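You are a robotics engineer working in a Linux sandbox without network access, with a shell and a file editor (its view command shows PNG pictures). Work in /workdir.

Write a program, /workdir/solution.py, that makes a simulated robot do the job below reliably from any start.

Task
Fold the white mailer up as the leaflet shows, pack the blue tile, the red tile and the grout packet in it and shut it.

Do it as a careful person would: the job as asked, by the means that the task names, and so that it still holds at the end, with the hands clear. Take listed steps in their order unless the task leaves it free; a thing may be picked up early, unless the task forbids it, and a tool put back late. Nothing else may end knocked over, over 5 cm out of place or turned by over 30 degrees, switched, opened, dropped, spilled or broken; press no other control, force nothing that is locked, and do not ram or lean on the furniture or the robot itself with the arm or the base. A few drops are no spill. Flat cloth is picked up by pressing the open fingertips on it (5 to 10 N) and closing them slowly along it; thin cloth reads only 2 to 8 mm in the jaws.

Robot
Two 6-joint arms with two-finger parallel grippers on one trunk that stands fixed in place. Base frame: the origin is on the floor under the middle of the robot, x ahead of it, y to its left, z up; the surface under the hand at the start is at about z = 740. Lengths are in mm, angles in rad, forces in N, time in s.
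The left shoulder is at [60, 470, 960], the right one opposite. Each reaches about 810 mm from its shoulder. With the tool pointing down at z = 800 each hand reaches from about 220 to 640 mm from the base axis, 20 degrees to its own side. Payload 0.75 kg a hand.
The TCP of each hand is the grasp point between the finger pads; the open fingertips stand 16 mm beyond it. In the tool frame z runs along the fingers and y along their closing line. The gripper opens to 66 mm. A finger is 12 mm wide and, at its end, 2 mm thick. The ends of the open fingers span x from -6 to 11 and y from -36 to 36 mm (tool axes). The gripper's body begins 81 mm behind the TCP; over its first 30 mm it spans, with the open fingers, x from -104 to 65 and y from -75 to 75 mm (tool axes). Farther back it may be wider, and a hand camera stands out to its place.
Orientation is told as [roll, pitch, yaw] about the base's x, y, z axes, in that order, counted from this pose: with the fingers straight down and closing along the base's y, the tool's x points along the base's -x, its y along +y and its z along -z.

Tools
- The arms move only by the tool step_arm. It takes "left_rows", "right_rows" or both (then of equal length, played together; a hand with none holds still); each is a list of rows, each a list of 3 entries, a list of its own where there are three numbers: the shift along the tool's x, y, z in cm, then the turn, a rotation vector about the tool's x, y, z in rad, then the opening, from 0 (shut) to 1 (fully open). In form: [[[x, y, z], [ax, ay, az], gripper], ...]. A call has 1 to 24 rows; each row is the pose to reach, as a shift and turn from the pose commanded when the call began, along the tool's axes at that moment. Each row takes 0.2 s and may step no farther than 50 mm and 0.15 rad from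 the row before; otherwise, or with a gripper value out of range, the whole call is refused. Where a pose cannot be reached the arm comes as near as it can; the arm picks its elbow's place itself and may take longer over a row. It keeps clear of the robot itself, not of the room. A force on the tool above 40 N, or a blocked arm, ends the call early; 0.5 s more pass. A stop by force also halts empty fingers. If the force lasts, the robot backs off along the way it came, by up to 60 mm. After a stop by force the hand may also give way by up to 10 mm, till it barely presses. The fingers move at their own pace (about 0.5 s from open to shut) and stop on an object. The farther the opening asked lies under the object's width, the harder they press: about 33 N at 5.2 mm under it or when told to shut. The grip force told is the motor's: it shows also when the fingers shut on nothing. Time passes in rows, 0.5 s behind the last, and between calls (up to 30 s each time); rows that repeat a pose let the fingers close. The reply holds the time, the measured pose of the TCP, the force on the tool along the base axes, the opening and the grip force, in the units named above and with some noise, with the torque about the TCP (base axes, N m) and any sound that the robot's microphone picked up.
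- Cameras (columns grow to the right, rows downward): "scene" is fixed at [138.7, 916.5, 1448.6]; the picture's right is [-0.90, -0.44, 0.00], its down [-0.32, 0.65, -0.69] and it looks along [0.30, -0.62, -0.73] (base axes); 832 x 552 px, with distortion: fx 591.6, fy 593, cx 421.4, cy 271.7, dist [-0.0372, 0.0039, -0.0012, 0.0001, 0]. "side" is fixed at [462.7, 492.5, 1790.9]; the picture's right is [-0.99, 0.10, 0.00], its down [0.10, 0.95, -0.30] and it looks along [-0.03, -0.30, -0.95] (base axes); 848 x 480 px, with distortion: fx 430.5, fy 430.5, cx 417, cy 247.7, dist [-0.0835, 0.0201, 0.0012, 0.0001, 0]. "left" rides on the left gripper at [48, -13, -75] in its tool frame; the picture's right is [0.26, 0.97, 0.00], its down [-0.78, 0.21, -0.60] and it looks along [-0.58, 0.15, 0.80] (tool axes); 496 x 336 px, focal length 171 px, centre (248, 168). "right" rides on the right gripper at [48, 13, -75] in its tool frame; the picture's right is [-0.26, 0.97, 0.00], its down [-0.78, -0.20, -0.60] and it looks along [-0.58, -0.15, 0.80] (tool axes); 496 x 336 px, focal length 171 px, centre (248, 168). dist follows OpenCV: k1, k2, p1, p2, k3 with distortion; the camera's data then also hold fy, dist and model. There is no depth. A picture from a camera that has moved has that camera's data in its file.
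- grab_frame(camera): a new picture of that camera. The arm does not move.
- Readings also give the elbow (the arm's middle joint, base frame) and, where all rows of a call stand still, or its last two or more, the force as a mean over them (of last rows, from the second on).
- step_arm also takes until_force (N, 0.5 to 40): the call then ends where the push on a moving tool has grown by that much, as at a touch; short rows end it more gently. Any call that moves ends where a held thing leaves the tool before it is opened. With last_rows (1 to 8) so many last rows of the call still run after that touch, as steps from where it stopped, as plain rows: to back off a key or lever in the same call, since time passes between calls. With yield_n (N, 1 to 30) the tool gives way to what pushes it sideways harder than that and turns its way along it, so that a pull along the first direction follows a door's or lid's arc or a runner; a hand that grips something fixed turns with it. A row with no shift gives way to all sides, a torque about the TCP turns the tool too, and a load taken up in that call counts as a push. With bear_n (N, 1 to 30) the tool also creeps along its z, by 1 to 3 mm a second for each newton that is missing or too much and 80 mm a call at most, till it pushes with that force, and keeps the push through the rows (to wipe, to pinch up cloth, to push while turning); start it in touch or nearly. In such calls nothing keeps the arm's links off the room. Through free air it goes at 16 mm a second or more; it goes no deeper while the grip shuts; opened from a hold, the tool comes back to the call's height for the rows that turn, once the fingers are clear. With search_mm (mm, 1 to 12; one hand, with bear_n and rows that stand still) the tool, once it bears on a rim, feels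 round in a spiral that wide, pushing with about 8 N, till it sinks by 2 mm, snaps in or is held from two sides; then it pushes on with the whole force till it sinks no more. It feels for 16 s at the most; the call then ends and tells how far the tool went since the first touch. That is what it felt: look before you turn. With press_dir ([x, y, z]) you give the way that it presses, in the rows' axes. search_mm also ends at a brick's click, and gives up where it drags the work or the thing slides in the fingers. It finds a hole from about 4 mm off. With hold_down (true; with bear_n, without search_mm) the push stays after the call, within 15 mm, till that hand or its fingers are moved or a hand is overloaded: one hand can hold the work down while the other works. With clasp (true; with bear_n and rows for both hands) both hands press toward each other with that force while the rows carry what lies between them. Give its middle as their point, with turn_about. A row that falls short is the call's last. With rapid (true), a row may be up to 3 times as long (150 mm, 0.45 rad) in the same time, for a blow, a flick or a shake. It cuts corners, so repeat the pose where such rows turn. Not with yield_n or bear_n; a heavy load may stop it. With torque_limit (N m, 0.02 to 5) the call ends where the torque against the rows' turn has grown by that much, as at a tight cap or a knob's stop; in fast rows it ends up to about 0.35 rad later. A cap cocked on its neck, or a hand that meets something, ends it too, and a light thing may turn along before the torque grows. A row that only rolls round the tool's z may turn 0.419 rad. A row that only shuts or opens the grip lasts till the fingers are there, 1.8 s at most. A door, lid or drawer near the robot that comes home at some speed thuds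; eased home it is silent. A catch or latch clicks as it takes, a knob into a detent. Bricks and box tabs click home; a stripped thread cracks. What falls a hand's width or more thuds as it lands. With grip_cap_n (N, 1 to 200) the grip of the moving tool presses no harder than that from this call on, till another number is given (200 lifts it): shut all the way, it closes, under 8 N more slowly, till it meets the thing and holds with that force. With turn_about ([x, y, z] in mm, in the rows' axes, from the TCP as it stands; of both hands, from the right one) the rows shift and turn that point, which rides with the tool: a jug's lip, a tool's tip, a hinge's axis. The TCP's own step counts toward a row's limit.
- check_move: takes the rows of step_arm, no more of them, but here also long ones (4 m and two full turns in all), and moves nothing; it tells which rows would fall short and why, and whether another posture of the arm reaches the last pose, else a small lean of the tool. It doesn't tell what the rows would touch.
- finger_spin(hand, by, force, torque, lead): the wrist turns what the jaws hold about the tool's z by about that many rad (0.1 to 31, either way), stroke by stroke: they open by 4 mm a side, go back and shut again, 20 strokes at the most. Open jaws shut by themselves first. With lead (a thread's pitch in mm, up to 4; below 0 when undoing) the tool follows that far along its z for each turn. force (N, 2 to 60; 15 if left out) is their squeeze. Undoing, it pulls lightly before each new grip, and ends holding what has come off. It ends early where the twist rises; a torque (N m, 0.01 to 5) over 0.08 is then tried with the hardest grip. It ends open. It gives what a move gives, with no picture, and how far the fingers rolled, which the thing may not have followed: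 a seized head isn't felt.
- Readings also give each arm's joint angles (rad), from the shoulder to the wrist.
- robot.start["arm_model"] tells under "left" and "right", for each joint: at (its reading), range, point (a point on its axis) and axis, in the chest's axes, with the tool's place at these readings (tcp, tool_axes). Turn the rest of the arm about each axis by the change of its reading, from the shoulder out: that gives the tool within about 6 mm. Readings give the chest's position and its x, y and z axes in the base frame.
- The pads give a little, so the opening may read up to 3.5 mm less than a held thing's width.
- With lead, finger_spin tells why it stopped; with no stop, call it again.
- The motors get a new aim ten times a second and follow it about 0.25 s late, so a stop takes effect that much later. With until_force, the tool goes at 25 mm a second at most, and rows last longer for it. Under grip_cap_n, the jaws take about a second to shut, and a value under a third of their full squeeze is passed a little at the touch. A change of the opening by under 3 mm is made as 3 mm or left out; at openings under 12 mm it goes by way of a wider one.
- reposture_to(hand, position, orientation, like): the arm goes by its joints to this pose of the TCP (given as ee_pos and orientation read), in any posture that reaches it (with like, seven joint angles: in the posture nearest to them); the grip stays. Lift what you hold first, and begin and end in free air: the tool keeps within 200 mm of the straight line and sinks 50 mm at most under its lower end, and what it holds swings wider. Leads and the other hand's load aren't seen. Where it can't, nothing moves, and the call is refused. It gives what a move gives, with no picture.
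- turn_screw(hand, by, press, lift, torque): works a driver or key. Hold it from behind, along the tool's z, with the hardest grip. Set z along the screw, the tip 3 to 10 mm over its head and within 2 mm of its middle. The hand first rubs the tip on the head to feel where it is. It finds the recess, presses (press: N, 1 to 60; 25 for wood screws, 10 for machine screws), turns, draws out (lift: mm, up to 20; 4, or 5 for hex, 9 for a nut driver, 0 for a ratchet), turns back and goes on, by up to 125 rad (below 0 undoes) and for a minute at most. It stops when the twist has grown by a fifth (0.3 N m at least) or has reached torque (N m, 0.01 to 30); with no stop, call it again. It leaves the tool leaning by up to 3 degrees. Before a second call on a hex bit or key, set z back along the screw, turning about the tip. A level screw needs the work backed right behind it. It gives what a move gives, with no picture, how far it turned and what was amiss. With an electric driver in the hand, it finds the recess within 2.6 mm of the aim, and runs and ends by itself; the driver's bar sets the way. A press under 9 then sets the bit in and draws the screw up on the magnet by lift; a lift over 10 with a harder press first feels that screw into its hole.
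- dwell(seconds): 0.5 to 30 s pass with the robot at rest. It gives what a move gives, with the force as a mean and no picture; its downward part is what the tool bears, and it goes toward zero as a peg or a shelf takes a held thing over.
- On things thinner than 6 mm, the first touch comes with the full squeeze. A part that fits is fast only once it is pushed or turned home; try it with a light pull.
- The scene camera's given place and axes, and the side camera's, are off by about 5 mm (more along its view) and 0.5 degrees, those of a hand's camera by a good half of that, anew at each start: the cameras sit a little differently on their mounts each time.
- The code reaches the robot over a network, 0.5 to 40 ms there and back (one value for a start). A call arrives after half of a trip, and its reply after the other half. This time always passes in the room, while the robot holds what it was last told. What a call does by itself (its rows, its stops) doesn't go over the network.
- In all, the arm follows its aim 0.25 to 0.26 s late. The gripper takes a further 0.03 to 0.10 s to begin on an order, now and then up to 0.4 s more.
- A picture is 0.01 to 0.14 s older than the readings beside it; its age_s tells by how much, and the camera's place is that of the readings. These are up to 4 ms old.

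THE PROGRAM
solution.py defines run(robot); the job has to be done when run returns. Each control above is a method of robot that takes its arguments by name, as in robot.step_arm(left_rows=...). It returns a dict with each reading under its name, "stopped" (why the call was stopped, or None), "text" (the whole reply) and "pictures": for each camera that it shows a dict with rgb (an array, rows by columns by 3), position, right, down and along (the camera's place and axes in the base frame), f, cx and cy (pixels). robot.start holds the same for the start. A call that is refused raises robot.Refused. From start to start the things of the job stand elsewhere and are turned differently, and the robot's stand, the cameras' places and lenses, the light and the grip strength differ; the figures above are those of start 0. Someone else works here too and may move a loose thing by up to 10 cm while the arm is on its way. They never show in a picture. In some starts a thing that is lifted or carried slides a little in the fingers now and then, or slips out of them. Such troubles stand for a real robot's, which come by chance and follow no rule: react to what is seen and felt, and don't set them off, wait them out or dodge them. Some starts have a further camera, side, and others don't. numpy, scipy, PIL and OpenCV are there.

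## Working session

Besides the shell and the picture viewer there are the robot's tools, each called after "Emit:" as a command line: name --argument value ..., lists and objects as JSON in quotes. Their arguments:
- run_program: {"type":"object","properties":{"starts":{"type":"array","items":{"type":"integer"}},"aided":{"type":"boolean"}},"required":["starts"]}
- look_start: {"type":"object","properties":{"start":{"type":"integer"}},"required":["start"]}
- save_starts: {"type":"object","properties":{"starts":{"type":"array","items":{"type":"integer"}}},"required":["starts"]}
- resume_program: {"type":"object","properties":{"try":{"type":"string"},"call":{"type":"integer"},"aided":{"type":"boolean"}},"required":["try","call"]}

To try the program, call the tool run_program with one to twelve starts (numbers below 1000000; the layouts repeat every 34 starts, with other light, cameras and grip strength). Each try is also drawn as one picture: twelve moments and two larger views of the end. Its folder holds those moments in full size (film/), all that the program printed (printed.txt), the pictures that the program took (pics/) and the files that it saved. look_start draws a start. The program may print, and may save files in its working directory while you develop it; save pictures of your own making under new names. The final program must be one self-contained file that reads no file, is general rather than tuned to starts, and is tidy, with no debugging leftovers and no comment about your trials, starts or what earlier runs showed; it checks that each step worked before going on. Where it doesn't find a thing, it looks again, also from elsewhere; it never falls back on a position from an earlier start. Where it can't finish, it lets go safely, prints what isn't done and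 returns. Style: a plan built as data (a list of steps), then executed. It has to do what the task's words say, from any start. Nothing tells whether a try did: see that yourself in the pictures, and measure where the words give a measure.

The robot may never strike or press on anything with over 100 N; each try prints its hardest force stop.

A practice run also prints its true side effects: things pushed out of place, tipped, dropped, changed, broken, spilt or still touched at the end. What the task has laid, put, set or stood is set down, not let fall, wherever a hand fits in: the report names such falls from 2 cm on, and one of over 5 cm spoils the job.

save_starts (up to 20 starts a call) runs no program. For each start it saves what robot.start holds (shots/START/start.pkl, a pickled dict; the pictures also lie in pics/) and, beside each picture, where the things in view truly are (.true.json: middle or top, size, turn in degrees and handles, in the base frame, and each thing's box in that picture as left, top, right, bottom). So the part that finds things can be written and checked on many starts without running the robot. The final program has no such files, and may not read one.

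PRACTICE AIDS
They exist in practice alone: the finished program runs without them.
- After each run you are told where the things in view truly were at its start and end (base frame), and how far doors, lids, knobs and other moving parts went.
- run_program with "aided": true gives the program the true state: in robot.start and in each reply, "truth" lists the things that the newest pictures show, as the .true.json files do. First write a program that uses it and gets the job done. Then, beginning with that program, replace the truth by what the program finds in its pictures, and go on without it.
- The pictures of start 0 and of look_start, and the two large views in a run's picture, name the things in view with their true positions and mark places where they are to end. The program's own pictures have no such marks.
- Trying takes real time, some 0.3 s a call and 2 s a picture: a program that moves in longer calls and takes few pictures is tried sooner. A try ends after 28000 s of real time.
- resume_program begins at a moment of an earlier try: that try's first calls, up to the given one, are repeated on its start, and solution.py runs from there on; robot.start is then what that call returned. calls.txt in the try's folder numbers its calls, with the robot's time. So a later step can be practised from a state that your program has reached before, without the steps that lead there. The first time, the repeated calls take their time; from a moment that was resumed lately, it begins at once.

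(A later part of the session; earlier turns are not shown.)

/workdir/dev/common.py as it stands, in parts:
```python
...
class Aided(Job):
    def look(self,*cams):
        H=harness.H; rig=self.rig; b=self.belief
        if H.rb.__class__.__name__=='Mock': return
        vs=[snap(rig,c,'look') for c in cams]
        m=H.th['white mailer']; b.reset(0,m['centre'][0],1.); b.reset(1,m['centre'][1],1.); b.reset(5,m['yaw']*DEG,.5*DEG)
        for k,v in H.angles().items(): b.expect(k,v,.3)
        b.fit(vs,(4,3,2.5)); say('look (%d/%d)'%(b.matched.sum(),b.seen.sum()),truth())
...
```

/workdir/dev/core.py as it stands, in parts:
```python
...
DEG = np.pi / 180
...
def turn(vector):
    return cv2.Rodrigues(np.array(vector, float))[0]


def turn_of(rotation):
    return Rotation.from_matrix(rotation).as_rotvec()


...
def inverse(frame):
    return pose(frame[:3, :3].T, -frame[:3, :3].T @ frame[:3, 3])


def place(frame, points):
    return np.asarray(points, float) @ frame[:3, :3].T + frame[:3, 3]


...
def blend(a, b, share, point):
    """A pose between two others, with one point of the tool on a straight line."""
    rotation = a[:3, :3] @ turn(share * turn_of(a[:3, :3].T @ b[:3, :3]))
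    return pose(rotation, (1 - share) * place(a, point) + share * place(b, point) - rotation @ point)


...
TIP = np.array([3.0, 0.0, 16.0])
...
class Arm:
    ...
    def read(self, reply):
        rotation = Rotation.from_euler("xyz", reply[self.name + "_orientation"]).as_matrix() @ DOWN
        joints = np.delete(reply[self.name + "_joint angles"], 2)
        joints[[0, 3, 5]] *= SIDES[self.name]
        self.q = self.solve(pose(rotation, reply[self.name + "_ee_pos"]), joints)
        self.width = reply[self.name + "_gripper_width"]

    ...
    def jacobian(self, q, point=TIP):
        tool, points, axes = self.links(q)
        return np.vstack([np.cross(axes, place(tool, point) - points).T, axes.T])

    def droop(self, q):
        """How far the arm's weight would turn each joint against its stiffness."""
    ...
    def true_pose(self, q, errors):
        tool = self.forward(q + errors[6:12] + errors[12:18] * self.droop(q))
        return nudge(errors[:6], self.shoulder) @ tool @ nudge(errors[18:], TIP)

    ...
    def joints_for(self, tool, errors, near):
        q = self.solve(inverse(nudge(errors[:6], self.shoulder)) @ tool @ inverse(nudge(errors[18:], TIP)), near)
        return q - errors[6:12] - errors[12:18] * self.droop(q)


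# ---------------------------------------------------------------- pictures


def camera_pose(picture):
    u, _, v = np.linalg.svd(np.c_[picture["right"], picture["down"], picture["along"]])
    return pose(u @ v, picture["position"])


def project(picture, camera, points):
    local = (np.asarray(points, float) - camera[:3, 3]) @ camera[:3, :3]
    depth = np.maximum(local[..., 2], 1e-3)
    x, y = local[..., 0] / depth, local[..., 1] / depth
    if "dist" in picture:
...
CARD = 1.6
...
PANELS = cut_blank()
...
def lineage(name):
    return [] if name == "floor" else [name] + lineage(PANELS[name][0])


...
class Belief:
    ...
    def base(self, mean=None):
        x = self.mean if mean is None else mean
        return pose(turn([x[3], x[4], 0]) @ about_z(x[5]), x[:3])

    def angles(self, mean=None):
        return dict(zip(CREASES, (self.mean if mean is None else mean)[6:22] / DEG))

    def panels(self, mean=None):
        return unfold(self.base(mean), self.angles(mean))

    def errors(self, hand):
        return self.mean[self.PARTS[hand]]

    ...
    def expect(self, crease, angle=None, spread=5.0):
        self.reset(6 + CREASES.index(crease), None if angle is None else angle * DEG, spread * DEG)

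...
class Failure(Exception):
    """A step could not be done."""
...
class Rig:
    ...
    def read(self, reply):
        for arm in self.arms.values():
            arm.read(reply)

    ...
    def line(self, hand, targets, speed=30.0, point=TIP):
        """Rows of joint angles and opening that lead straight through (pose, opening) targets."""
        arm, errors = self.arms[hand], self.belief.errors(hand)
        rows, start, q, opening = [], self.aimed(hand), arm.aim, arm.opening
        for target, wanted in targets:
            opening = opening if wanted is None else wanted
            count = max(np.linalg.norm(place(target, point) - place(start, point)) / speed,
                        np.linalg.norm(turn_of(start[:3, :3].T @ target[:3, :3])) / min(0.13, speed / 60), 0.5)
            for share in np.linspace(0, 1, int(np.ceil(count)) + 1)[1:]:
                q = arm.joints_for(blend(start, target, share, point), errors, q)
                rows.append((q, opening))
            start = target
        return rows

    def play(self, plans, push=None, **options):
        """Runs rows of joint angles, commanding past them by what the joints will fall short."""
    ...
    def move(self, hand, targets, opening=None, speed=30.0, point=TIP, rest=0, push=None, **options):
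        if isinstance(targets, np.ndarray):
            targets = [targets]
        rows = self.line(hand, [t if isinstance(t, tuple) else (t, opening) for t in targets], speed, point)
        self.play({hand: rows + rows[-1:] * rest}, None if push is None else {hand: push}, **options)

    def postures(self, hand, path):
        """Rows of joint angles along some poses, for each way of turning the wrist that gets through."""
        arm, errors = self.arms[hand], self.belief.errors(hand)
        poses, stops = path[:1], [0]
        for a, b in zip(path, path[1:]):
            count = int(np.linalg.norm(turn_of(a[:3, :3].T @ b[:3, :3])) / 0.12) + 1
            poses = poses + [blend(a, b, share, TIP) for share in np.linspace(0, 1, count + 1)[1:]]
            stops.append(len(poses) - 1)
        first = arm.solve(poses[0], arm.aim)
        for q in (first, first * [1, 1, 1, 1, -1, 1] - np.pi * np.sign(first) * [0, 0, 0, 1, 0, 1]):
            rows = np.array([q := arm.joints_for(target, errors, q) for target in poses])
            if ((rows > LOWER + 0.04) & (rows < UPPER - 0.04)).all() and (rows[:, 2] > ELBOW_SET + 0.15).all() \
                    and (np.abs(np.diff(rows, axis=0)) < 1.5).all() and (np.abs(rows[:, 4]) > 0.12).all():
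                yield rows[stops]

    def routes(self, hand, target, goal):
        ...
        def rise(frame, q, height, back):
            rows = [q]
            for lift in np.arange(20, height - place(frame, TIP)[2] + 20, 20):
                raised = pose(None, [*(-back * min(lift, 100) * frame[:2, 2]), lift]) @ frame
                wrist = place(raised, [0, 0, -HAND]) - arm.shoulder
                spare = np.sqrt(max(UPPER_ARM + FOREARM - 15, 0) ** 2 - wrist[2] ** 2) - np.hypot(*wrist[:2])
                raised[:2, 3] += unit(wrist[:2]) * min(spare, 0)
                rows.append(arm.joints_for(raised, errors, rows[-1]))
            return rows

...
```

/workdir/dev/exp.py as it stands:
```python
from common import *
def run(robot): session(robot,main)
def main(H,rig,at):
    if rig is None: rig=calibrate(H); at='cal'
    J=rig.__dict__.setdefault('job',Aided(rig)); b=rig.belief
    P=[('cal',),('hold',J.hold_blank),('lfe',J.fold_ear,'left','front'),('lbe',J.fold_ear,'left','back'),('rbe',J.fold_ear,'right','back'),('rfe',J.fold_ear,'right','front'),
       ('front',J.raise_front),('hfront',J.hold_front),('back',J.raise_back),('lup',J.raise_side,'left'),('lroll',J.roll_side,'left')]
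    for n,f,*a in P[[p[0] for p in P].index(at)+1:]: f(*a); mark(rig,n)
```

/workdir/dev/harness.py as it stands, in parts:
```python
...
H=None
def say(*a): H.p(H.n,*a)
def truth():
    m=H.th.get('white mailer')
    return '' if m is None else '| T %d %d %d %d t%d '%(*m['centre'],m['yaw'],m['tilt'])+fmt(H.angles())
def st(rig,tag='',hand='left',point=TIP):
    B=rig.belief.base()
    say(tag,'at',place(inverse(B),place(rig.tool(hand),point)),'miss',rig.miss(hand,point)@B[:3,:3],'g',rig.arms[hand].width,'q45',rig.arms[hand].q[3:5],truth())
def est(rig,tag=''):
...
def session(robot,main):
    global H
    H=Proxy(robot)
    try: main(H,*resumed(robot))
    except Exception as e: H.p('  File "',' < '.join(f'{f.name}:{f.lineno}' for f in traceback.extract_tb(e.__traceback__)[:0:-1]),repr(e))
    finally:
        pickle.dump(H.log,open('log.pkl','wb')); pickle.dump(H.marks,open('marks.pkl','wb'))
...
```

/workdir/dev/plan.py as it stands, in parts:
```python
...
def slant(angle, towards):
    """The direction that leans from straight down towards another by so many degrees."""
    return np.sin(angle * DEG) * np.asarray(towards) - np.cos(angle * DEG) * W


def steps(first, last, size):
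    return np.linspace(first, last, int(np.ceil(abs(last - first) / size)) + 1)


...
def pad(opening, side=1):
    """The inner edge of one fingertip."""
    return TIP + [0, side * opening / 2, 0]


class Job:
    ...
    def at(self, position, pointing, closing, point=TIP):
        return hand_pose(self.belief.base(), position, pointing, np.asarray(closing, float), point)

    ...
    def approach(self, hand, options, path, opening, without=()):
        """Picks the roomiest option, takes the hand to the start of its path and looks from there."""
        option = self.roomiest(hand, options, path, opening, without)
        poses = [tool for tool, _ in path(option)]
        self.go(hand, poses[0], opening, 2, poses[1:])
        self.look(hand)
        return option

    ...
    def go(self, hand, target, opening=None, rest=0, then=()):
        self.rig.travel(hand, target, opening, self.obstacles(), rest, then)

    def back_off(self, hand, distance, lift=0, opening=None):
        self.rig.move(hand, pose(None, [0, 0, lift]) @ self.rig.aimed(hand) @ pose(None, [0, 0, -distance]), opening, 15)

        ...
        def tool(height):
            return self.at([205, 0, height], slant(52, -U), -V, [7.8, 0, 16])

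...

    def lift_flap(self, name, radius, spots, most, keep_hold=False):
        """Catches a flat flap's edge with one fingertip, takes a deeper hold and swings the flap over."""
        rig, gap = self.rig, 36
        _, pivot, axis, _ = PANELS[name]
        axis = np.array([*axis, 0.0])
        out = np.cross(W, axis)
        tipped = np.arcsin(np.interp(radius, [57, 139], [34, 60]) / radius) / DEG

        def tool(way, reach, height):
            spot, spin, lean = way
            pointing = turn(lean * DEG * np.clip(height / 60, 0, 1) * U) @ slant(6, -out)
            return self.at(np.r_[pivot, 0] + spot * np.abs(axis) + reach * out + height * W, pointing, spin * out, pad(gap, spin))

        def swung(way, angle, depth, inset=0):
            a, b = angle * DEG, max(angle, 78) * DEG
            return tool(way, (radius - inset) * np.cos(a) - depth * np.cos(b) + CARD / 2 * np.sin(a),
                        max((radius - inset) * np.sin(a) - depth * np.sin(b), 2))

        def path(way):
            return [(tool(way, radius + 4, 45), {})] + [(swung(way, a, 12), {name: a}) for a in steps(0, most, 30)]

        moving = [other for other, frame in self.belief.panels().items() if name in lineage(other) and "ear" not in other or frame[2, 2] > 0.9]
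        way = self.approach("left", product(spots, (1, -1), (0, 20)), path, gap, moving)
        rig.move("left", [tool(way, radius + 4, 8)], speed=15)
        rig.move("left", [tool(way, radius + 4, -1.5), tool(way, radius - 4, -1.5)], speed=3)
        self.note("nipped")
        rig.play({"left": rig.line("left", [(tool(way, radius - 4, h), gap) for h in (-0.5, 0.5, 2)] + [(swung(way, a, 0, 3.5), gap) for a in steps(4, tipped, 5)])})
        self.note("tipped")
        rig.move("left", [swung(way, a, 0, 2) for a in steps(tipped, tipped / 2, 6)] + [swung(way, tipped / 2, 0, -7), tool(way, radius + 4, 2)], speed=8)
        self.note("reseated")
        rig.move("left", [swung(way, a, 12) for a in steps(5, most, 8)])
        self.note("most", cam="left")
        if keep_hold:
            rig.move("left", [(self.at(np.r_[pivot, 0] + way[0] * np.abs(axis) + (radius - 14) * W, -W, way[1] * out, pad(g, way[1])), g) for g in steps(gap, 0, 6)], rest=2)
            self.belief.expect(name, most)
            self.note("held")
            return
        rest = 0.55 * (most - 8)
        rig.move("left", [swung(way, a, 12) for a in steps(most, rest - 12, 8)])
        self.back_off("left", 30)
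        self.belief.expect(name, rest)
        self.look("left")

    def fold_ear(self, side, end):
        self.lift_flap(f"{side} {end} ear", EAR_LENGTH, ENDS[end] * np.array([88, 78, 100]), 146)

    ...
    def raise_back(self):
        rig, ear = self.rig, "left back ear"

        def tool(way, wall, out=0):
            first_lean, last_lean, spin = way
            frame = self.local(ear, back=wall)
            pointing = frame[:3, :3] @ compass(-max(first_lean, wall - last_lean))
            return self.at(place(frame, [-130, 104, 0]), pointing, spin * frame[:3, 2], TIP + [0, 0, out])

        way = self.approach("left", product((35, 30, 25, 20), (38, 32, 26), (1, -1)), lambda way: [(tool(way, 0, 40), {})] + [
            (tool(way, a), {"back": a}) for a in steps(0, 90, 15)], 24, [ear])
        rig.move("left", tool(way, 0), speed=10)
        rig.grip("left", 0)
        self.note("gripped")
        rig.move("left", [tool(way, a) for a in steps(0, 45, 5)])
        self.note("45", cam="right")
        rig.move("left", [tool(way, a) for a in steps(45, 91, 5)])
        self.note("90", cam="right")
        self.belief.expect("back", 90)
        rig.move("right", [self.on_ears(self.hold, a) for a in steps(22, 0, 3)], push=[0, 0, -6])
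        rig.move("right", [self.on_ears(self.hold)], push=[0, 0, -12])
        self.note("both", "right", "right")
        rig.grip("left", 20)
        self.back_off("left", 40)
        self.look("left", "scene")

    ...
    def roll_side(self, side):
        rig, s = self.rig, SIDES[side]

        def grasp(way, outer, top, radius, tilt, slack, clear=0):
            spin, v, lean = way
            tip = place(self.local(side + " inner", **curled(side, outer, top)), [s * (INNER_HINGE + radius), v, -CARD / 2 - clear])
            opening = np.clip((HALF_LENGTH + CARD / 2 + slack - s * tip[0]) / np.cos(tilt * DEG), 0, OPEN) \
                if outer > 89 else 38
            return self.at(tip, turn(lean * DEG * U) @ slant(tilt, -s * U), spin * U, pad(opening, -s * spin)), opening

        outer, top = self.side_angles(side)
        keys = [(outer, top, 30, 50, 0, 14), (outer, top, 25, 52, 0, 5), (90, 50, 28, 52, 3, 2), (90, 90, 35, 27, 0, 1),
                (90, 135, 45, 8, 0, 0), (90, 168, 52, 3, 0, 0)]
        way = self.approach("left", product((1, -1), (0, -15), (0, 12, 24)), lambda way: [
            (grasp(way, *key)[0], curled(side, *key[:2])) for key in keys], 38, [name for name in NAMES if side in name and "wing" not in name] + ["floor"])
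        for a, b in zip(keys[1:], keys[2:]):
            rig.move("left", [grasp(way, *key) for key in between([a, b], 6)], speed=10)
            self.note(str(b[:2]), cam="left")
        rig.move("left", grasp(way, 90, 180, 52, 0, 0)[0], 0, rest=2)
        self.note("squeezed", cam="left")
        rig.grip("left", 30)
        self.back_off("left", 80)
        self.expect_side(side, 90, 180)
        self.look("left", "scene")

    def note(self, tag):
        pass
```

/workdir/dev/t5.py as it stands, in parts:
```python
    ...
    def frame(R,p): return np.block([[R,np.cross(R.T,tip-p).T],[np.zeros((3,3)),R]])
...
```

```bash
cd /workdir/dev; python3 - <<'E'
s=open('core.py').read()
s=s.replace('''        return q - errors[6:12] - errors[12:18] * self.droop(q)
''','''        return q - errors[6:12] - errors[12:18] * self.droop(q)

    def follow(self, tool, errors, last):
        """The next joint angles of a move; a nearly straight wrist leans off rather than spin the forearm."""
        q = self.joints_for(tool, errors, last)
        most = 40 * abs(np.sin(q[4])) ** 3
        if abs(q[3] - last[3]) > most:
            q = np.r_[last[:3], np.clip(q[3], last[3] - most, last[3] + most), last[4:]]
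            weights = np.array([1, 1, 1, 10, 10, 10])
            for _ in range(4):
                here = self.true_pose(q, errors)
                miss = np.r_[place(tool, TIP) - place(here, TIP), turn_of(tool[:3, :3] @ here[:3, :3].T)]
                q += np.linalg.lstsq(self.jacobian(q) * np.outer(weights, [1, 1, 1, 0, 1, 1]), miss * weights, None)[0]
        return q
''')
s=s.replace("q = arm.joints_for(blend(start, target, share, point), errors, q)","q = arm.follow(blend(start, target, share, point), errors, q)")
s=s.replace('''            rows = np.array([q := arm.joints_for(target, errors, q) for target in poses])''','''            q = arm.joints_for(poses[0], errors, q)
            rows = np.array([q := arm.follow(target, errors, q) for target in poses])''')
s=s.replace("and (np.abs(rows[:, 4]) > 0.12).all():","and abs(rows[0, 4]) > 0.1:")
s=s.replace("rows.append(arm.joints_for(raised, errors, rows[-1]))","rows.append(arm.follow(raised, errors, rows[-1]))")
open('core.py','w').write(s)
s=open('plan.py').read()
s=s.replace("(38, 32, 26), (1, -1))","(55, 48, 42), (1, -1))")
open('plan.py','w').write(s)
E
python3 dry.py 5 13 cal | tail; grep -E "chose" /tmp/dry/log.txt | tail -4
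```

```text
call 36
from [-0.1 -0.   2.4 -0.2  0.4  0.1] tip [-195.6  -20.8   94.1] gap 11 none 60 box [-187.   -30.    92.4] tool [12.2 -8.7 15.4]
to [ 0.4  0.5  2.2 -1.2  1.  -1.5] tip [-191.1    5.9   50. ] gap 0 none 40 box [-195.2  -24.6  100.6] tool [ -4.3  42.3 -24.8]
to [-0.5  0.3  2.4  1.3  0.2  1.4] tip [-87.9   0.2  18.3] gap -0 none 34 box [-107.3   -5.5   21.5] tool [ -0.9 -19.1   9.7]
  File " travel:799 < told:39 < go:102 < approach:94 < roll_side:249 < main:8 Failure('the left hand has no room there')

86 chose 11 (55, 15)
93 chose 2 (30, 42, -1)
105 chose 13 (-10, 1, 20)
114 chose 6 (1, 0, 24)
```

```bash
cd /workdir/dev; python3 - <<'E'
s=open('plan.py').read()
s=s.replace("keys = [(outer, top, 30, 50, 0, 14), (outer, top, 25, 52, 0, 5),","keys = [(outer, top, 62, 52, 0, 25), (outer, top, 50, 52, 0, 12), (70, 10, 30, 52, 0, 3),")
open('plan.py','w').write(s)
E
W=-50 python3 dry.py 5 13 cal | grep -E "^\((30|25), .*-1\)|^\(-?1, |File|dry|!" | cut -c1-170
```

```text
(30, 55, -1) [60. 35. 35. 35. 35. 32. 10. -4.] [-99. -38.  66.] [ 20. -19. -46.]
(30, 48, -1) [60. 35. 35. 35. 35. 32. 10. -2.] [-102.  -28.   64.] [ 23. -14. -36.]
(30, 42, -1) [60. 35. 35. 35. 35. 32. 12.  2.] [-102.  -28.   64.] [ 28. -14. -33.]
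(25, 55, -1) [60. 36. 36. 36. 36. 24.  6. -4.] [-99. -38.  66.] [ 20. -19. -46.]
(25, 48, -1) [60. 36. 36. 36. 36. 24.  7. -2.] [-102.  -28.   64.] [ 23. -14. -36.]
(25, 42, -1) [60. 36. 36. 36. 36. 24. 12.  2.] [-102.  -28.   64.] [ 28. -14. -33.]
(1, 0, 0) no posture 2.01 [-0.8 -0.9 -1.  -1.1 -0.7 -0.2 -0.1] [1.3 1.2 1.2 1.1 0.8 0.7 0.7] [-2.1 -2.1 -2.2 -2.2 -2.8  2.9  2.8]
(1, 0, 12) no posture 2.1 [-1.  -1.  -1.1 -1.3 -0.9 -0.1  0.1] [1.2 1.2 1.1 1.  0.5 0.4 0.4] [-1.9 -1.9 -1.9 -1.9 -2.5  2.9  2.6]
(1, 0, 24) [51. 52. 53. 17. 23. 14.  6.] [-70. -61.  69.] [-31.  22. -55.]
(1, -15, 0) no posture 2.07 [-0.8 -0.9 -1.  -1.1 -0.7 -0.2 -0.1] [1.2 1.2 1.1 1.1 0.7 0.7 0.6] [-2.1 -2.1 -2.2 -2.2 -2.7  2.9  2.8]
(1, -15, 12) no posture 2.15 [-1.  -1.  -1.1 -1.3 -1.  -0.1  0.2] [1.2 1.1 1.1 1.  0.5 0.4 0.4] [-1.8 -1.8 -1.9 -1.9 -2.4  2.8  2.6]
(1, -15, 24) [51. 52. 57. 30. 27.  5. -3.] [-49. -61.  69.] [-19.  42. -47.]
(-1, 0, 0) [ 60.  60.  33.   3. -17. -20. -21.] [-90.  61. 150.] [ -58.   -5. -116.]
(-1, 0, 12) [ 60.  60.  44.  11.  -5. -22. -21.] [-100.   61.  180.] [ -86.    4. -113.]
(-1, 0, 24) [60. 60. 49. 21. 11. -0.  2.] [-110.   61.  176.] [-113.   14.  -85.]
(-1, -15, 0) [ 60.  60.  48.   3. -17. -20. -21.] [-90.  61. 150.] [ -73.   -5. -116.]
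(-1, -15, 12) [ 60.  60.  59.  13.  -2. -15. -15.] [-88.  61. 176.] [-100.   -7. -105.]
(-1, -15, 24) [60. 60. 60. 24. 17.  7. -3.] [-49. -61.  69.] [ 23. -43. -47.]
dry ok t=265
```

```bash
cd /workdir/dev; sed -i 's/place(frame, \[-130, 104, 0\])/place(frame, [-127, 110, 0])/' plan.py; python3 dry.py 5 13 cal | tail -3;  grep -E "chose" /tmp/dry/log.txt | tail -4
```

```text
call 36
dry ok t=265
86 chose 11 (55, 15)
93 chose 9 (30, 42, -1)
105 chose 13 (-10, 1, 20)
114 chose 6 (1, 0, 24)
```

Emit:
resume_program --try "013_start5" --call 36 --aided true

```text
start 5: the program ran to its end; ended at 197 s after 66 calls; force stops 0; side effects: none; picture: runs/022_start5/film.png
truly, at the start (base frame, mm): white mailer middle [388.0, 224.0, 741.0], turned -92.0 degrees; blue tile middle [483.0, -228.0, 757.0], turned -29.0 degrees; white mailer inside top [392.0, 223.0, 742.0], turned -92.0 degrees; red tile middle [528.0, -156.0, 757.0], turned -29.0 degrees; grout packet middle [572.0, -84.0, 758.0], turned -34.0 degrees; sample board middle [528.0, -156.0, 744.0], turned -31.0 degrees; white mailer right inner wall middle [380.0, 22.0, 741.0], turned to 0.0 degrees (shut 90.0, open 0.0); white mailer right front ear middle [290.0, 106.0, 741.0], turned to -0.0 degrees (shut 90.0, open 0.0); white mailer front wall middle [293.0, 227.0, 741.0], turned to 0.0 degrees (shut 90.0, open 0.0); white mailer right outer wall middle [383.0, 94.0, 741.0], turned to 0.0 degrees (shut 90.0, open 0.0); white mailer right wall top middle [381.0, 57.0, 741.0], turned to 0.0 degrees (shut 90.0, open 0.0); white mailer right back ear middle [477.0, 99.0, 741.0], turned to 0.0 degrees (shut 90.0, open 0.0); white mailer back wall middle [483.0, 220.0, 741.0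], turned to -0.0 degrees (shut 90.0, open 0.0); white mailer left front ear middle [299.0, 348.0, 741.0], turned to -0.0 degrees (shut 90.0, open 0.0); white mailer left outer wall middle [392.0, 353.0, 741.0], turned to -0.0 degrees (shut 90.0, open 0.0); white mailer left wall top middle [394.0, 390.0, 741.0], turned to 0.0 degrees (shut 90.0, open 0.0)
truly, at the end (base frame, mm): white mailer middle [388.0, 223.0, 741.0], turned -92.0 degrees; blue tile middle [483.0, -228.0, 757.0], turned -29.0 degrees; white mailer inside top [392.0, 223.0, 742.0], turned -92.0 degrees; red tile middle [528.0, -156.0, 757.0], turned -29.0 degrees; grout packet middle [572.0, -84.0, 758.0], turned -34.0 degrees; white mailer right outer wall middle [383.0, 94.0, 741.0], turned to 0.0 degrees (shut 90.0, open 0.0); white mailer right wall top middle [382.0, 57.0, 741.0], turned to -0.2 degrees (shut 90.0, open 0.0); white mailer right inner wall middle [380.0, 22.0, 741.0], turned to 0.2 degrees (shut 90.0, open 0.0); white mailer right front ear middle [290.0, 107.0, 743.0], turned to 4.7 degrees (shut 90.0, open 0.0); white mailer right back ear middle [477.0, 99.0, 741.0], turned to 0.1 degrees (shut 90.0, open 0.0); white mailer front wall middle [294.0, 227.0, 741.0], turned to -0.0 degrees (shut 90.0, open 0.0); white mailer left front ear middle [300.0, 348.0, 741.0], turned to 0.8 degrees (shut 90.0, open 0.0); white mailer left outer wall middle [393.0, 353.0, 741.0], turned to -0.0 degrees (shut 90.0, open 0.0); white mailer left wall top middle [395.0, 390.0, 741.0], turned to -0.0 degrees (shut 90.0, open 0.0); white mailer back wall middle [483.0, 220.0, 741.0], turned to -0.0 degrees (shut 90.0, open 0.0); white mailer left inner wall middle [396.0, 425.0, 741.0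], turned to 0.0 degrees (shut 90.0, open 0.0)
truly, parts that move: white mailer right inner wall turns from 90 (shut) to 0 (open) degrees: 0 at the start, 0 to 0.2 on the way, 0.2 at the end; white mailer right front ear turns from 90 (shut) to 0 (open) degrees: -0 at the start, -0 to 4.7 on the way, 4.7 at the end; white mailer front wall turns from 90 (shut) to 0 (open) degrees: 0 at the start, 0 to 0 on the way, -0 at the end; white mailer right outer wall turns from 90 (shut) to 0 (open) degrees: 0 at the start, 0 to 0 on the way, 0 at the end; white mailer right wall top turns from 90 (shut) to 0 (open) degrees: 0 at the start, -0.2 to 0 on the way, -0.2 at the end; white mailer right back ear turns from 90 (shut) to 0 (open) degrees: 0 at the start, 0 to 0.6 on the way, 0.1 at the end; white mailer back wall turns from 90 (shut) to 0 (open) degrees: -0 at the start, -0 to -0 on the way, -0 at the end; white mailer left front ear turns from 90 (shut) to 0 (open) degrees: -0 at the start, -0 to 0.8 on the way, 0.8 at the end
```

```bash
cd /workdir; N=110 ./last 5 .6 | cut -c1-170
```

```text
11:06
36 resumed 013_start5 cal 0.2
40 MARK hold t=89 real 6
40 chose 21 (np.int64(-88), 1, 0)
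42 look (118/118) | T 388 224 741 -92 t0 
44 nipped at [-136.2  -87.     2. ] miss [ 7.5 -1.  -1.6] g 37.1 q45 [-0.2  0.4] | T 388 224 741 -92 t0 
45 tipped at [-120.   -87.3   33.5] miss [ 0.9 -0.7  0.4] g 35.9 q45 [-0.2  0.6] | T 388 224 741 -92 t0 lfe=1
46 reseated at [-137.1  -90.4    3.6] miss [0.4 2.4 0.3] g 35.9 q45 [-0.2  0.4] | T 388 224 741 -92 t0 lfe=1
48 most at [-38.7 -87.8  27.6] miss [ 0.2 -0.2 -0.4] g 35.9 q45 [-0.1  0.6] | T 388 224 741 -92 t0 lfe=1
51 look (163/163) | T 388 224 741 -92 t0 lfe=1
51 MARK lfe t=108 real 32
51 chose 21 (np.int64(88), 1, 0)
53 look (76/76) | T 388 224 741 -92 t0 
55 nipped at [-132.    88.6    2. ] miss [ 3.3 -0.6 -1.6] g 36.3 q45 [-0.1  0.8] | T 388 224 741 -92 t0 
56 tipped at [-119.8   88.9   33.9] miss [ 0.7 -0.9 -0. ] g 35.9 q45 [-0.1  0.9] | T 388 224 741 -92 t0 lbe=1
57 reseated at [-136.4   88.     3.7] miss [-0.3  0.   0.1] g 35.9 q45 [-0.1  0.8] | T 388 224 741 -92 t0 lbe=1
59 most at [-39.8  86.8  28.1] miss [ 1.3  1.2 -0.9] g 35.9 q45 [-0.1  0.9] | T 388 224 741 -92 t0 lbe=1
62 look (127/127) | T 388 224 741 -92 t0 lbe=1
62 MARK lbe t=128 real 60
62 chose 21 (np.int64(88), -1, 0)
64 look (130/130) | T 388 224 741 -92 t0 
66 nipped at [132.   86.1   1.8] miss [-3.3  1.9 -1.4] g 36.3 q45 [0.1 1.4] | T 388 224 741 -92 t0 
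67 tipped at [120.6  87.   34.7] miss [-1.5  1.  -0.8] g 35.9 q45 [0.1 1.4] | T 388 224 741 -92 t0 rbe=1
68 reseated at [134.7  86.4   3.5] miss [2.  1.6 0.4] g 35.9 q45 [0.1 1.4] | T 388 224 741 -92 t0 rbe=1
70 most at [40.2 88.2 31.1] miss [-1.7 -0.2 -3.9] g 35.9 q45 [0.1 1.2] | T 388 224 741 -92 t0 lbe=1
73 look (133/133) | T 388 224 741 -92 t0 
73 MARK rbe t=148 real 90
73 chose 21 (np.int64(-88), -1, 0)
75 look (218/218) | T 388 224 741 -92 t0 lfe=1
77 nipped at [131.9 -89.8   1.8] miss [-3.2  1.8 -1.4] g 36.3 q45 [0.1 1. ] | T 388 224 741 -92 t0 lfe=1
78 tipped at [119.3 -88.9  33.7] miss [-0.2  0.9  0.2] g 35.9 q45 [0.1 1. ] | T 388 224 741 -92 t0 lfe=1
79 reseated at [133.2 -88.4   3.1] miss [3.5 0.4 0.8] g 35.9 q45 [0.1 1. ] | T 388 224 741 -92 t0 lfe=1
81 most at [ 38.6 -88.8  27.1] miss [-0.2  0.8  0.1] g 35.9 q45 [0.1 0.9] | T 388 224 741 -92 t0 rfe=5 lfe=1
84 look (226/227) | T 388 224 741 -92 t0 rfe=5 lfe=1
84 MARK rfe t=169 real 119
84 chose 16 (-50, 1, 0)
86 look (53/53) | T 388 224 741 -92 t0 rfe=5 lfe=1
88 nipped at [ -51.4 -115.1    1.8] miss [ 1.4  8.  -1.4] g 37.4 q45 [0.2 0.4] | T 388 224 741 -92 t0 rfe=5 lfe=1
89 tipped at [-49.6 -98.3  36.7] miss [-0.4  1.   0.8] g 35.9 q45 [0.2 0.5] | T 388 223 741 -92 t0 rfe=5 lfe=1
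90 reseated at [ -51.1 -116.4    3.6] miss [1.1 1.3 0.3] g 35.9 q45 [0.2 0.4] | T 388 223 741 -92 t0 rfe=5 lfe=1
92 most at [-49.4 -44.   58. ] miss [-0.6  0.1 -0.1] g 35.9 q45 [0.1 0.7] | T 388 223 741 -92 t0 rfe=5 lfe=1 lbe=1
93 held at [-51.1 -60.6  53.5] miss [ 1.1 -0.4  0.5] g 0.0 q45 [0.  0.7] | T 388 223 741 -92 t0 rfe=5 lfe=1
93 MARK front t=187 real 144
93 chose 11 (55, 25)
96 look (185/189) | T 388 223 741 -92 t0 rfe=5 lfe=1
97 touch at [98.4  8.1 86.1] miss [ 0.3 -0.2 -1. ] g 65.9 q45 [ 0.  -0.3] | T 388 223 741 -92 t0 rfe=5 lfe=1
99 pressed at [102.5   5.   70.2] miss [-3.8  2.9 15. ] g 65.9 q45 [-0.  -0.2] | T 388 223 741 -92 t0 rfe=5 lfe=1
102 look (88/89) | T 388 223 741 -92 t0 rfe=5 lfe=1
102 MARK hfront t=197 real 151
102 chose 0 None
  File " roomiest:84 < approach:92 < raise_back:208 < main:8 Failure('the left hand has no room to work')
```

```bash
cd /workdir/dev; cp exp.py exp_fold.py; cat > exp.py <<'E'
from common import *
def run(robot): session(robot,main)
def main(H,rig,at):
    J=Aided(rig); b=rig.belief
    def trial(name,edge,v,tilt,pre,gap,dip=-1.5,lift=7):
        def tool(r,h): return J.at([-edge-r,v,h],slant(tilt,U),-U,pad(gap,1))
        rig.move('left',tool(4,8),gap,speed=15)
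        rig.move('left',[tool(4,dip),tool(-pre,dip)],speed=3); p0=place(inverse(b.base()),place(rig.tool('left'),pad(rig.arms['left'].width,1))); f0=H.r['left_wrist_force']
        rig.play({'left':rig.line('left',[(tool(-pre,h),gap) for h in (-.5,.5,2,4,lift)])}); p1=place(inverse(b.base()),place(rig.tool('left'),pad(rig.arms['left'].width,1)))
        say(name,(tilt,pre,gap,dip),p0[[0,2]],p1[[0,2]],np.array(f0),truth())
        rig.move('left',[tool(4,lift)],speed=6)
    J.go('left',J.at([-130,88,45],-W,-U),66,2); J.look('left')
    for tilt,pre,gap in [(-1.3,4,54),(0,4,54),(2,4,54),(2,10,54),(6,10,54),(15,4,54),(15,10,54),(30,4,40),(30,10,40),(45,4,20),(45,10,20),(52,4,20),(52,10,20)]:
        try: trial('ear',150.6,88,tilt,pre,gap)
        except Slip: say('slip')
E
python3 dry.py 5 22 hold | tail -3
```

```text
  ! trial:8 left gap 10 body 2 jump 0.01 [ 0.1  0.8  1.7 -1.   1.2  0.9] [ 0.1  0.8  1.7 -1.   1.2  0.9]
  ! trial:9 left gap 11 body 3 jump 0.01 [ 0.1  0.8  1.7 -1.   1.2  0.9] [ 0.1  0.8  1.7 -1.   1.2  0.9]
dry ok t=162
```

Emit:
resume_program --try "022_start5" --call 40 --aided true

```text
start 5: the program ran to its end; ended at 165 s after 54 calls; force stops 0; side effects: sample box right inner is still touched; picture: runs/023_start5/film.png
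truly, at the start (base frame, mm): white mailer middle [388.0, 224.0, 741.0], turned -92.0 degrees; blue tile middle [483.0, -228.0, 757.0], turned -29.0 degrees; white mailer inside top [392.0, 223.0, 742.0], turned -92.0 degrees; red tile middle [528.0, -156.0, 757.0], turned -29.0 degrees; grout packet middle [572.0, -84.0, 758.0], turned -34.0 degrees; sample board middle [528.0, -156.0, 744.0], turned -31.0 degrees; white mailer right inner wall middle [380.0, 22.0, 741.0], turned to 0.0 degrees (shut 90.0, open 0.0); white mailer right front ear middle [290.0, 106.0, 741.0], turned to -0.0 degrees (shut 90.0, open 0.0); white mailer front wall middle [293.0, 227.0, 741.0], turned to 0.0 degrees (shut 90.0, open 0.0); white mailer right outer wall middle [383.0, 94.0, 741.0], turned to 0.0 degrees (shut 90.0, open 0.0); white mailer right wall top middle [381.0, 57.0, 741.0], turned to 0.0 degrees (shut 90.0, open 0.0); white mailer right back ear middle [477.0, 99.0, 741.0], turned to 0.0 degrees (shut 90.0, open 0.0); white mailer back wall middle [483.0, 220.0, 741.0], turned to -0.0 degrees (shut 90.0, open 0.0); white mailer left front ear middle [299.0, 348.0, 741.0], turned to -0.0 degrees (shut 90.0, open 0.0); white mailer left outer wall middle [392.0, 353.0, 741.0], turned to -0.0 degrees (shut 90.0, open 0.0); white mailer left wall top middle [394.0, 390.0, 741.0], turned to 0.0 degrees (shut 90.0, open 0.0)
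truly, at the end (base frame, mm): white mailer middle [391.0, 223.0, 741.0], turned -93.0 degrees; blue tile middle [483.0, -228.0, 757.0], turned -29.0 degrees; white mailer inside top [395.0, 223.0, 742.0], turned -93.0 degrees; red tile middle [528.0, -156.0, 757.0], turned -29.0 degrees; grout packet middle [572.0, -84.0, 758.0], turned -34.0 degrees; white mailer right inner wall middle [380.0, 21.0, 741.0], turned to 0.3 degrees (shut 90.0, open 0.0); white mailer left back ear middle [490.0, 339.0, 741.0], turned to 0.0 degrees (shut 90.0, open 0.0); white mailer right wall top middle [382.0, 57.0, 741.0], turned to -0.3 degrees (shut 90.0, open 0.0); white mailer right outer wall middle [384.0, 93.0, 741.0], turned to -0.0 degrees (shut 90.0, open 0.0); white mailer left wall top middle [399.0, 389.0, 741.0], turned to -0.0 degrees (shut 90.0, open 0.0); white mailer left outer wall middle [397.0, 353.0, 741.0], turned to 0.0 degrees (shut 90.0, open 0.0); white mailer left inner wall middle [401.0, 425.0, 741.0], turned to -0.0 degrees (shut 90.0, open 0.0); white mailer left lid wing middle [586.0, 327.0, 741.0], turned to 0.0 degrees (shut 90.0, open 0.0); white mailer right back ear middle [478.0, 98.0, 741.0], turned to 0.0 degrees (shut 90.0, open 0.0); white mailer right front ear middle [291.0, 107.0, 741.0], turned to 0.0 degrees (shut 90.0, open 0.0); white mailer back wall middle [486.0, 218.0, 741.0], turned to -0.0 degrees (shut 90.0, open 0.0)
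truly, parts that move: white mailer right inner wall turns from 90 (shut) to 0 (open) degrees: 0 at the start, 0 to 0.3 on the way, 0.3 at the end; white mailer right front ear turns from 90 (shut) to 0 (open) degrees: -0 at the start, -0 to -0 on the way, 0 at the end; white mailer front wall turns from 90 (shut) to 0 (open) degrees: 0 at the start, 0 to 0 on the way, 0 at the end; white mailer right outer wall turns from 90 (shut) to 0 (open) degrees: 0 at the start, 0 to 0 on the way, -0 at the end; white mailer right wall top turns from 90 (shut) to 0 (open) degrees: 0 at the start, -0.3 to 0 on the way, -0.3 at the end; white mailer right back ear turns from 90 (shut) to 0 (open) degrees: 0 at the start, 0 to 0 on the way, 0 at the end; white mailer back wall turns from 90 (shut) to 0 (open) degrees: -0 at the start, -0 to -0 on the way, -0 at the end; white mailer left front ear turns from 90 (shut) to 0 (open) degrees: -0 at the start, -0 to -0 on the way, -0 at the end
```

```bash
cd /workdir; N=110 ./last 5 .6 | cut -c1-170
```

```text
11:16
40 resumed 022_start5 hold 0.6
42 look (108/108) | T 388 224 741 -92 t0 
45 ear (-1.3, 4, 54, -1.5) [-154.3    3.3] [-146.6    6.6] [-6.6  5.4 11.8] | T 388 223 741 -92 t0 
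49 ear (0, 4, 54, -1.5) [-152.4    1.7] [-146.6    7.1] [-13.    6.5   9.7] | T 389 223 741 -93 t0 
53 ear (2, 4, 54, -1.5) [-151.1    0.1] [-146.9    7.2] [-9.   4.   4.7] | T 390 223 741 -93 t0 
57 ear (2, 10, 54, -1.5) [-148.7    0. ] [-148.3    6.7] [-10.2   5.8   3.8] | T 390 223 741 -93 t0 lbe=7
61 ear (6, 10, 54, -1.5) [-149.9   -0.2] [-147.8    8.2] [-10.7   5.5   6.8] | T 391 223 741 -93 t0 lbe=9
65 ear (15, 4, 54, -1.5) [-153.     0.2] [-146.6    8.7] [-10.6   3.8   7.8] | T 391 223 741 -93 t0 
69 ear (15, 10, 54, -1.5) [-150.9    0.3] [-141.     7.5] [-10.2   6.4   8.7] | T 391 223 741 -93 t0 
73 ear (30, 4, 40, -1.5) [-154.5    0.8] [-147.9    7.3] [-2.5  5.6 10.7] | T 391 223 741 -93 t0 
77 ear (30, 10, 40, -1.5) [-154.     0.9] [-140.8    6.9] [-4.9  6.5 10.8] | T 391 223 741 -93 t0 
81 ear (45, 4, 20, -1.5) [-154.6    1.3] [-148.4    6.7] [ 9.1  5.9 -4. ] | T 391 223 741 -93 t0 
85 ear (45, 10, 20, -1.5) [-148.7    1.1] [-141.8    6.5] [ 9.7  3.5 -2.5] | T 391 223 741 -93 t0 lbe=1
89 ear (52, 4, 20, -1.5) [-152.6    1.4] [-147.5    8.2] [ 8.8  3.8 -6.3] | T 391 223 741 -93 t0 lbe=1
93 ear (52, 10, 20, -1.5) [-148.6    1.2] [-141.4    6.6] [ 6.   3.  -3.8] | T 391 223 741 -93 t0 
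```

```bash
cd /workdir/dev
python3 - <<'E'
s=open('plan.py').read()
a=s.index("    def lift_flap"); b=s.index("    def fold_ear")
s=s[:a]+'''    def lift_flap(self, name, radius, spots, most, keep_hold=False):
        """Presses one fingertip against a flat flap's edge and swings the flap over with it."""
        rig, gap = self.rig, 50
        _, pivot, axis, _ = PANELS[name]
        axis = np.array([*axis, 0.0])
        out = np.cross(W, axis)

        def tool(way, reach, height):
            spot, spin, lean = way
            pointing = turn(lean * DEG * np.clip(height / 60 - 0.5, 0, 1) * U) @ slant(3.5, -out)
            return self.at(np.r_[pivot, 0] + spot * np.abs(axis) + reach * out + height * W, pointing, spin * out, pad(gap, spin))

        def swung(way, angle):
            return tool(way, (radius - 11) * np.cos(angle * DEG) + CARD / 2 * np.sin(angle * DEG), (radius - 11) * np.sin(angle * DEG))

        def path(way):
            return [(tool(way, radius + 4, 45), {})] + [(swung(way, a), {name: a}) for a in steps(0, most, 30)]

        moving = [other for other, frame in self.belief.panels().items() if name in lineage(other) and "ear" not in other or frame[2, 2] > 0.9]
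        way = self.approach("left", product(spots, (1, -1), (0, 20)), path, gap, moving)
        rig.move("left", [tool(way, radius + 4, 8)], speed=15)
        rig.move("left", [tool(way, radius + 4, -1.5), tool(way, radius - 11, -1.5)], speed=3)
        self.note("nipped")
        rig.move("left", [tool(way, radius - 11, h) for h in (-0.5, 0.5, 2, 4)] + [swung(way, a) for a in steps(400 / radius, 35, 300 / radius)])
        self.note("tipped")
        rig.move("left", [swung(way, a) for a in steps(35, most, 8)])
        self.note("most", cam="left")
        if keep_hold:
            rig.move("left", [(self.at(np.r_[pivot, 0] + way[0] * np.abs(axis) + (radius - 14) * W, -W, way[1] * out, pad(g, way[1])), g) for g in steps(gap, 0, 6)], rest=2)
            self.belief.expect(name, most)
            self.note("held")
            return
        rest = 0.55 * (most - 8)
        rig.move("left", [swung(way, a) for a in steps(most, rest - 10, 8)])
        self.back_off("left", 30)
        self.belief.expect(name, rest)
        self.look("left")
        if self.belief.angles()[name] < rest / 2:
            raise Failure(f"the {name} did not come up")

'''+s[b:]
open('plan.py','w').write(s)
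E
cp exp_fold.py exp.py; python3 dry.py 5 22 hold | tail -3
```

```text
call 40
dry ok t=251
```

Emit:
resume_program --try "022_start5" --call 40 --aided true

```text
start 5: the program ran to its end; ended at 106 s after 7 calls; force stops 1, the hardest at 47 N; side effects: sample box right inner is still touched; picture: runs/024_start5/film.png
truly, at the start (base frame, mm): white mailer middle [388.0, 224.0, 741.0], turned -92.0 degrees; blue tile middle [483.0, -228.0, 757.0], turned -29.0 degrees; white mailer inside top [392.0, 223.0, 742.0], turned -92.0 degrees; red tile middle [528.0, -156.0, 757.0], turned -29.0 degrees; grout packet middle [572.0, -84.0, 758.0], turned -34.0 degrees; sample board middle [528.0, -156.0, 744.0], turned -31.0 degrees; white mailer right inner wall middle [380.0, 22.0, 741.0], turned to 0.0 degrees (shut 90.0, open 0.0); white mailer right front ear middle [290.0, 106.0, 741.0], turned to -0.0 degrees (shut 90.0, open 0.0); white mailer front wall middle [293.0, 227.0, 741.0], turned to 0.0 degrees (shut 90.0, open 0.0); white mailer right outer wall middle [383.0, 94.0, 741.0], turned to 0.0 degrees (shut 90.0, open 0.0); white mailer right wall top middle [381.0, 57.0, 741.0], turned to 0.0 degrees (shut 90.0, open 0.0); white mailer right back ear middle [477.0, 99.0, 741.0], turned to 0.0 degrees (shut 90.0, open 0.0); white mailer back wall middle [483.0, 220.0, 741.0], turned to -0.0 degrees (shut 90.0, open 0.0); white mailer left front ear middle [299.0, 348.0, 741.0], turned to -0.0 degrees (shut 90.0, open 0.0); white mailer left outer wall middle [392.0, 353.0, 741.0], turned to -0.0 degrees (shut 90.0, open 0.0); white mailer left wall top middle [394.0, 390.0, 741.0], turned to 0.0 degrees (shut 90.0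, open 0.0)
truly, at the end (base frame, mm): white mailer middle [388.0, 220.0, 741.0], turned -92.0 degrees; blue tile middle [483.0, -228.0, 757.0], turned -29.0 degrees; white mailer inside top [392.0, 220.0, 742.0], turned -92.0 degrees; red tile middle [528.0, -156.0, 757.0], turned -29.0 degrees; grout packet middle [572.0, -84.0, 758.0], turned -34.0 degrees; white mailer right inner wall middle [381.0, 18.0, 741.0], turned to 0.3 degrees (shut 90.0, open 0.0); white mailer right wall top middle [382.0, 54.0, 741.0], turned to -0.3 degrees (shut 90.0, open 0.0); white mailer left front ear middle [299.0, 341.0, 754.0], turned to 27.8 degrees (shut 90.0, open 0.0); white mailer right outer wall middle [383.0, 90.0, 741.0], turned to 0.0 degrees (shut 90.0, open 0.0); white mailer left outer wall middle [393.0, 350.0, 741.0], turned to 0.0 degrees (shut 90.0, open 0.0); white mailer front wall middle [294.0, 224.0, 741.0], turned to 0.0 degrees (shut 90.0, open 0.0); white mailer left wall top middle [394.0, 386.0, 741.0], turned to -0.0 degrees (shut 90.0, open 0.0); white mailer right back ear middle [477.0, 96.0, 741.0], turned to 0.0 degrees (shut 90.0, open 0.0); white mailer right front ear middle [290.0, 103.0, 741.0], turned to 0.0 degrees (shut 90.0, open 0.0); white mailer left inner wall middle [396.0, 422.0, 741.0], turned to -0.0 degrees (shut 90.0, open 0.0); white mailer left back ear middle [486.0, 337.0, 741.0], turned to 0.0 degrees (shut 90.0, open 0.0)
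truly, parts that move: white mailer right inner wall turns from 90 (shut) to 0 (open) degrees: 0 at the start, 0 to 0.3 on the way, 0.3 at the end; white mailer right front ear turns from 90 (shut) to 0 (open) degrees: -0 at the start, -0 to -0 on the way, 0 at the end; white mailer front wall turns from 90 (shut) to 0 (open) degrees: 0 at the start, 0 to 0 on the way, 0 at the end; white mailer right outer wall turns from 90 (shut) to 0 (open) degrees: 0 at the start, 0 to 0 on the way, 0 at the end; white mailer right wall top turns from 90 (shut) to 0 (open) degrees: 0 at the start, -0.3 to 0 on the way, -0.3 at the end; white mailer right back ear turns from 90 (shut) to 0 (open) degrees: 0 at the start, 0 to 0 on the way, 0 at the end; white mailer back wall turns from 90 (shut) to 0 (open) degrees: -0 at the start, -0 to -0 on the way, -0 at the end; white mailer left front ear turns from 90 (shut) to 0 (open) degrees: -0 at the start, -0 to 27.8 on the way, 27.8 at the end
```

```bash
cd /workdir; N=110 ./last 5 .6 | cut -c1-170
```

```text
11:18
40 resumed 022_start5 hold 0.6
40 chose 20 (np.int64(-78), -1, 0)
43 look (85/85) | T 388 224 741 -92 t0 
45 nipped at [-129.1  -76.4    1.5] miss [14.5 -1.6 -1.4] g 51.9 q45 [-0.1  0.5] | T 388 224 741 -92 t0 
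46 tipped at [-118.   -77.5   26.6] miss [11.2 -0.5  1.5] g 51.1 q45 [-0.1  0.6] | T 387 223 741 -92 t0 lfe=26
  > 47 stopped in row 10 (left hand): the force on the tool passed its limit at 47 N (the readings are from after the stop); the commanded pose is now the measured one
  File " play:744 < move:752 < lift_flap:145 < fold_ear:161 < main:8 Failure('stopped in row 10 (left hand): the force on the tool passed its limit at 47 N (the readings 
```

```bash
cd /workdir; ls runs/024_start5/film; tail -3 runs/024_start5/calls.txt; python3 - <<'E'
import cv2,glob,numpy as np
f=sorted(glob.glob('/workdir/runs/024_start5/film/*'))[-3:]
cv2.imwrite('/workdir/view/a.png',np.hstack([cv2.resize(cv2.imread(x)[200:520,380:700],None,fx=1.4,fy=1.4) for x in f]))
E
```

```text
00_79s.png
01_79s.png
02_86s.png
03_86s.png
04_86s.png
05_95s.png
06_95s.png
07_101s.png
08_101s.png
09_101s.png
10_106s.png
11_106s.png
45 101.2 s step_arm
46 103.9 s step_arm
47 106.4 s step_arm
```

View /workdir/view/a.png

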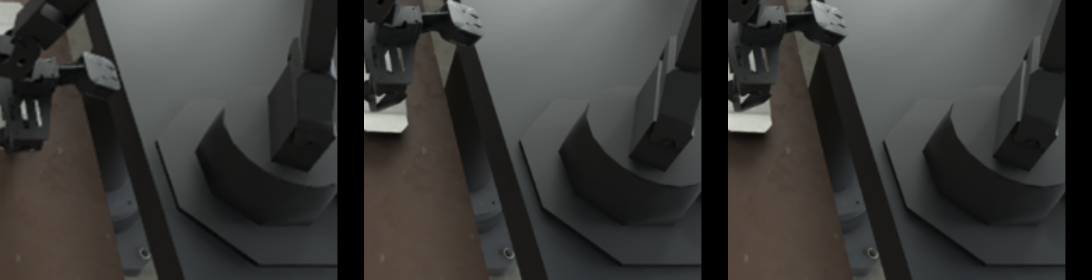

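```bash
cd /workdir/dev; python3 - <<'E'
s=open('harness.py').read()
s=s.replace("'q45',rig.arms[hand].q[3:5],truth())","'F',(np.array(H.r[hand+'_wrist_force'])@B[:3,:3]).round().astype(int),truth())")
open('harness.py','w').write(s)
s=open('plan.py').read()
s=s.replace('''        rig.move("left", [swung(way, a) for a in steps(35, most, 8)])
''','''        for a in steps(35, most, 10)[1:]:  # TEMP
            rig.move("left", swung(way, a)); self.note(str(int(a)), cam="left" if 50 < a < 100 else None)
''')
open('plan.py','w').write(s)
E
sed -i 's/index(at)+1:\]/index(at)+1:3]/' exp.py
```

```text
(no output)
```

Emit:
resume_program --try "022_start5" --call 40 --aided true

```text
start 5: the program ran to its end; ended at 118 s after 28 calls; force stops 0; side effects: sample box right inner is still touched; picture: runs/025_start5/film.png
truly, at the start (base frame, mm): white mailer middle [388.0, 224.0, 741.0], turned -92.0 degrees; blue tile middle [483.0, -228.0, 757.0], turned -29.0 degrees; white mailer inside top [392.0, 223.0, 742.0], turned -92.0 degrees; red tile middle [528.0, -156.0, 757.0], turned -29.0 degrees; grout packet middle [572.0, -84.0, 758.0], turned -34.0 degrees; sample board middle [528.0, -156.0, 744.0], turned -31.0 degrees; white mailer right inner wall middle [380.0, 22.0, 741.0], turned to 0.0 degrees (shut 90.0, open 0.0); white mailer right front ear middle [290.0, 106.0, 741.0], turned to -0.0 degrees (shut 90.0, open 0.0); white mailer front wall middle [293.0, 227.0, 741.0], turned to 0.0 degrees (shut 90.0, open 0.0); white mailer right outer wall middle [383.0, 94.0, 741.0], turned to 0.0 degrees (shut 90.0, open 0.0); white mailer right wall top middle [381.0, 57.0, 741.0], turned to 0.0 degrees (shut 90.0, open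 0.0); white mailer right back ear middle [477.0, 99.0, 741.0], turned to 0.0 degrees (shut 90.0, open 0.0); white mailer back wall middle [483.0, 220.0, 741.0], turned to -0.0 degrees (shut 90.0, open 0.0); white mailer left front ear middle [299.0, 348.0, 741.0], turned to -0.0 degrees (shut 90.0, open 0.0); white mailer left outer wall middle [392.0, 353.0, 741.0], turned to -0.0 degrees (shut 90.0, open 0.0); white mailer left wall top middle [394.0, 390.0, 741.0], turned to 0.0 degrees (shut 90.0, open 0.0)
truly, at the end (base frame, mm): white mailer middle [387.0, 223.0, 741.0], turned -92.0 degrees; blue tile middle [483.0, -228.0, 757.0], turned -29.0 degrees; white mailer inside top [391.0, 223.0, 742.0], turned -92.0 degrees; red tile middle [528.0, -156.0, 757.0], turned -29.0 degrees; grout packet middle [572.0, -84.0, 758.0], turned -34.0 degrees; white mailer right inner wall middle [380.0, 21.0, 741.0], turned to 0.2 degrees (shut 90.0, open 0.0); white mailer right wall top middle [381.0, 57.0, 741.0], turned to -0.2 degrees (shut 90.0, open 0.0); white mailer right outer wall middle [383.0, 94.0, 741.0], turned to -0.0 degrees (shut 90.0, open 0.0); white mailer left front ear middle [299.0, 347.0, 741.0], turned to 0.1 degrees (shut 90.0, open 0.0); white mailer left outer wall middle [392.0, 353.0, 741.0], turned to -0.0 degrees (shut 90.0, open 0.0); white mailer right back ear middle [476.0, 99.0, 741.0], turned to -0.0 degrees (shut 90.0, open 0.0); white mailer front wall middle [293.0, 227.0, 741.0], turned to 0.0 degrees (shut 90.0, open 0.0); white mailer right front ear middle [290.0, 106.0, 741.0], turned to -0.0 degrees (shut 90.0, open 0.0); white mailer left wall top middle [394.0, 390.0, 741.0], turned to -0.0 degrees (shut 90.0, open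 0.0); white mailer left inner wall middle [395.0, 425.0, 741.0], turned to -0.0 degrees (shut 90.0, open 0.0); white mailer left back ear middle [485.0, 341.0, 741.0], turned to 0.0 degrees (shut 90.0, open 0.0)
truly, parts that move: white mailer right inner wall turns from 90 (shut) to 0 (open) degrees: 0 at the start, 0 to 0.2 on the way, 0.2 at the end; white mailer right front ear turns from 90 (shut) to 0 (open) degrees: -0 at the start, -0 to -0 on the way, -0 at the end; white mailer front wall turns from 90 (shut) to 0 (open) degrees: 0 at the start, 0 to 0 on the way, 0 at the end; white mailer right outer wall turns from 90 (shut) to 0 (open) degrees: 0 at the start, 0 to 0 on the way, -0 at the end; white mailer right wall top turns from 90 (shut) to 0 (open) degrees: 0 at the start, -0.2 to 0 on the way, -0.2 at the end; white mailer right back ear turns from 90 (shut) to 0 (open) degrees: 0 at the start, 0 to 0 on the way, -0 at the end; white mailer back wall turns from 90 (shut) to 0 (open) degrees: -0 at the start, -0 to -0 on the way, -0 at the end; white mailer left front ear turns from 90 (shut) to 0 (open) degrees: -0 at the start, -0 to 0.1 on the way, 0.1 at the end
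```

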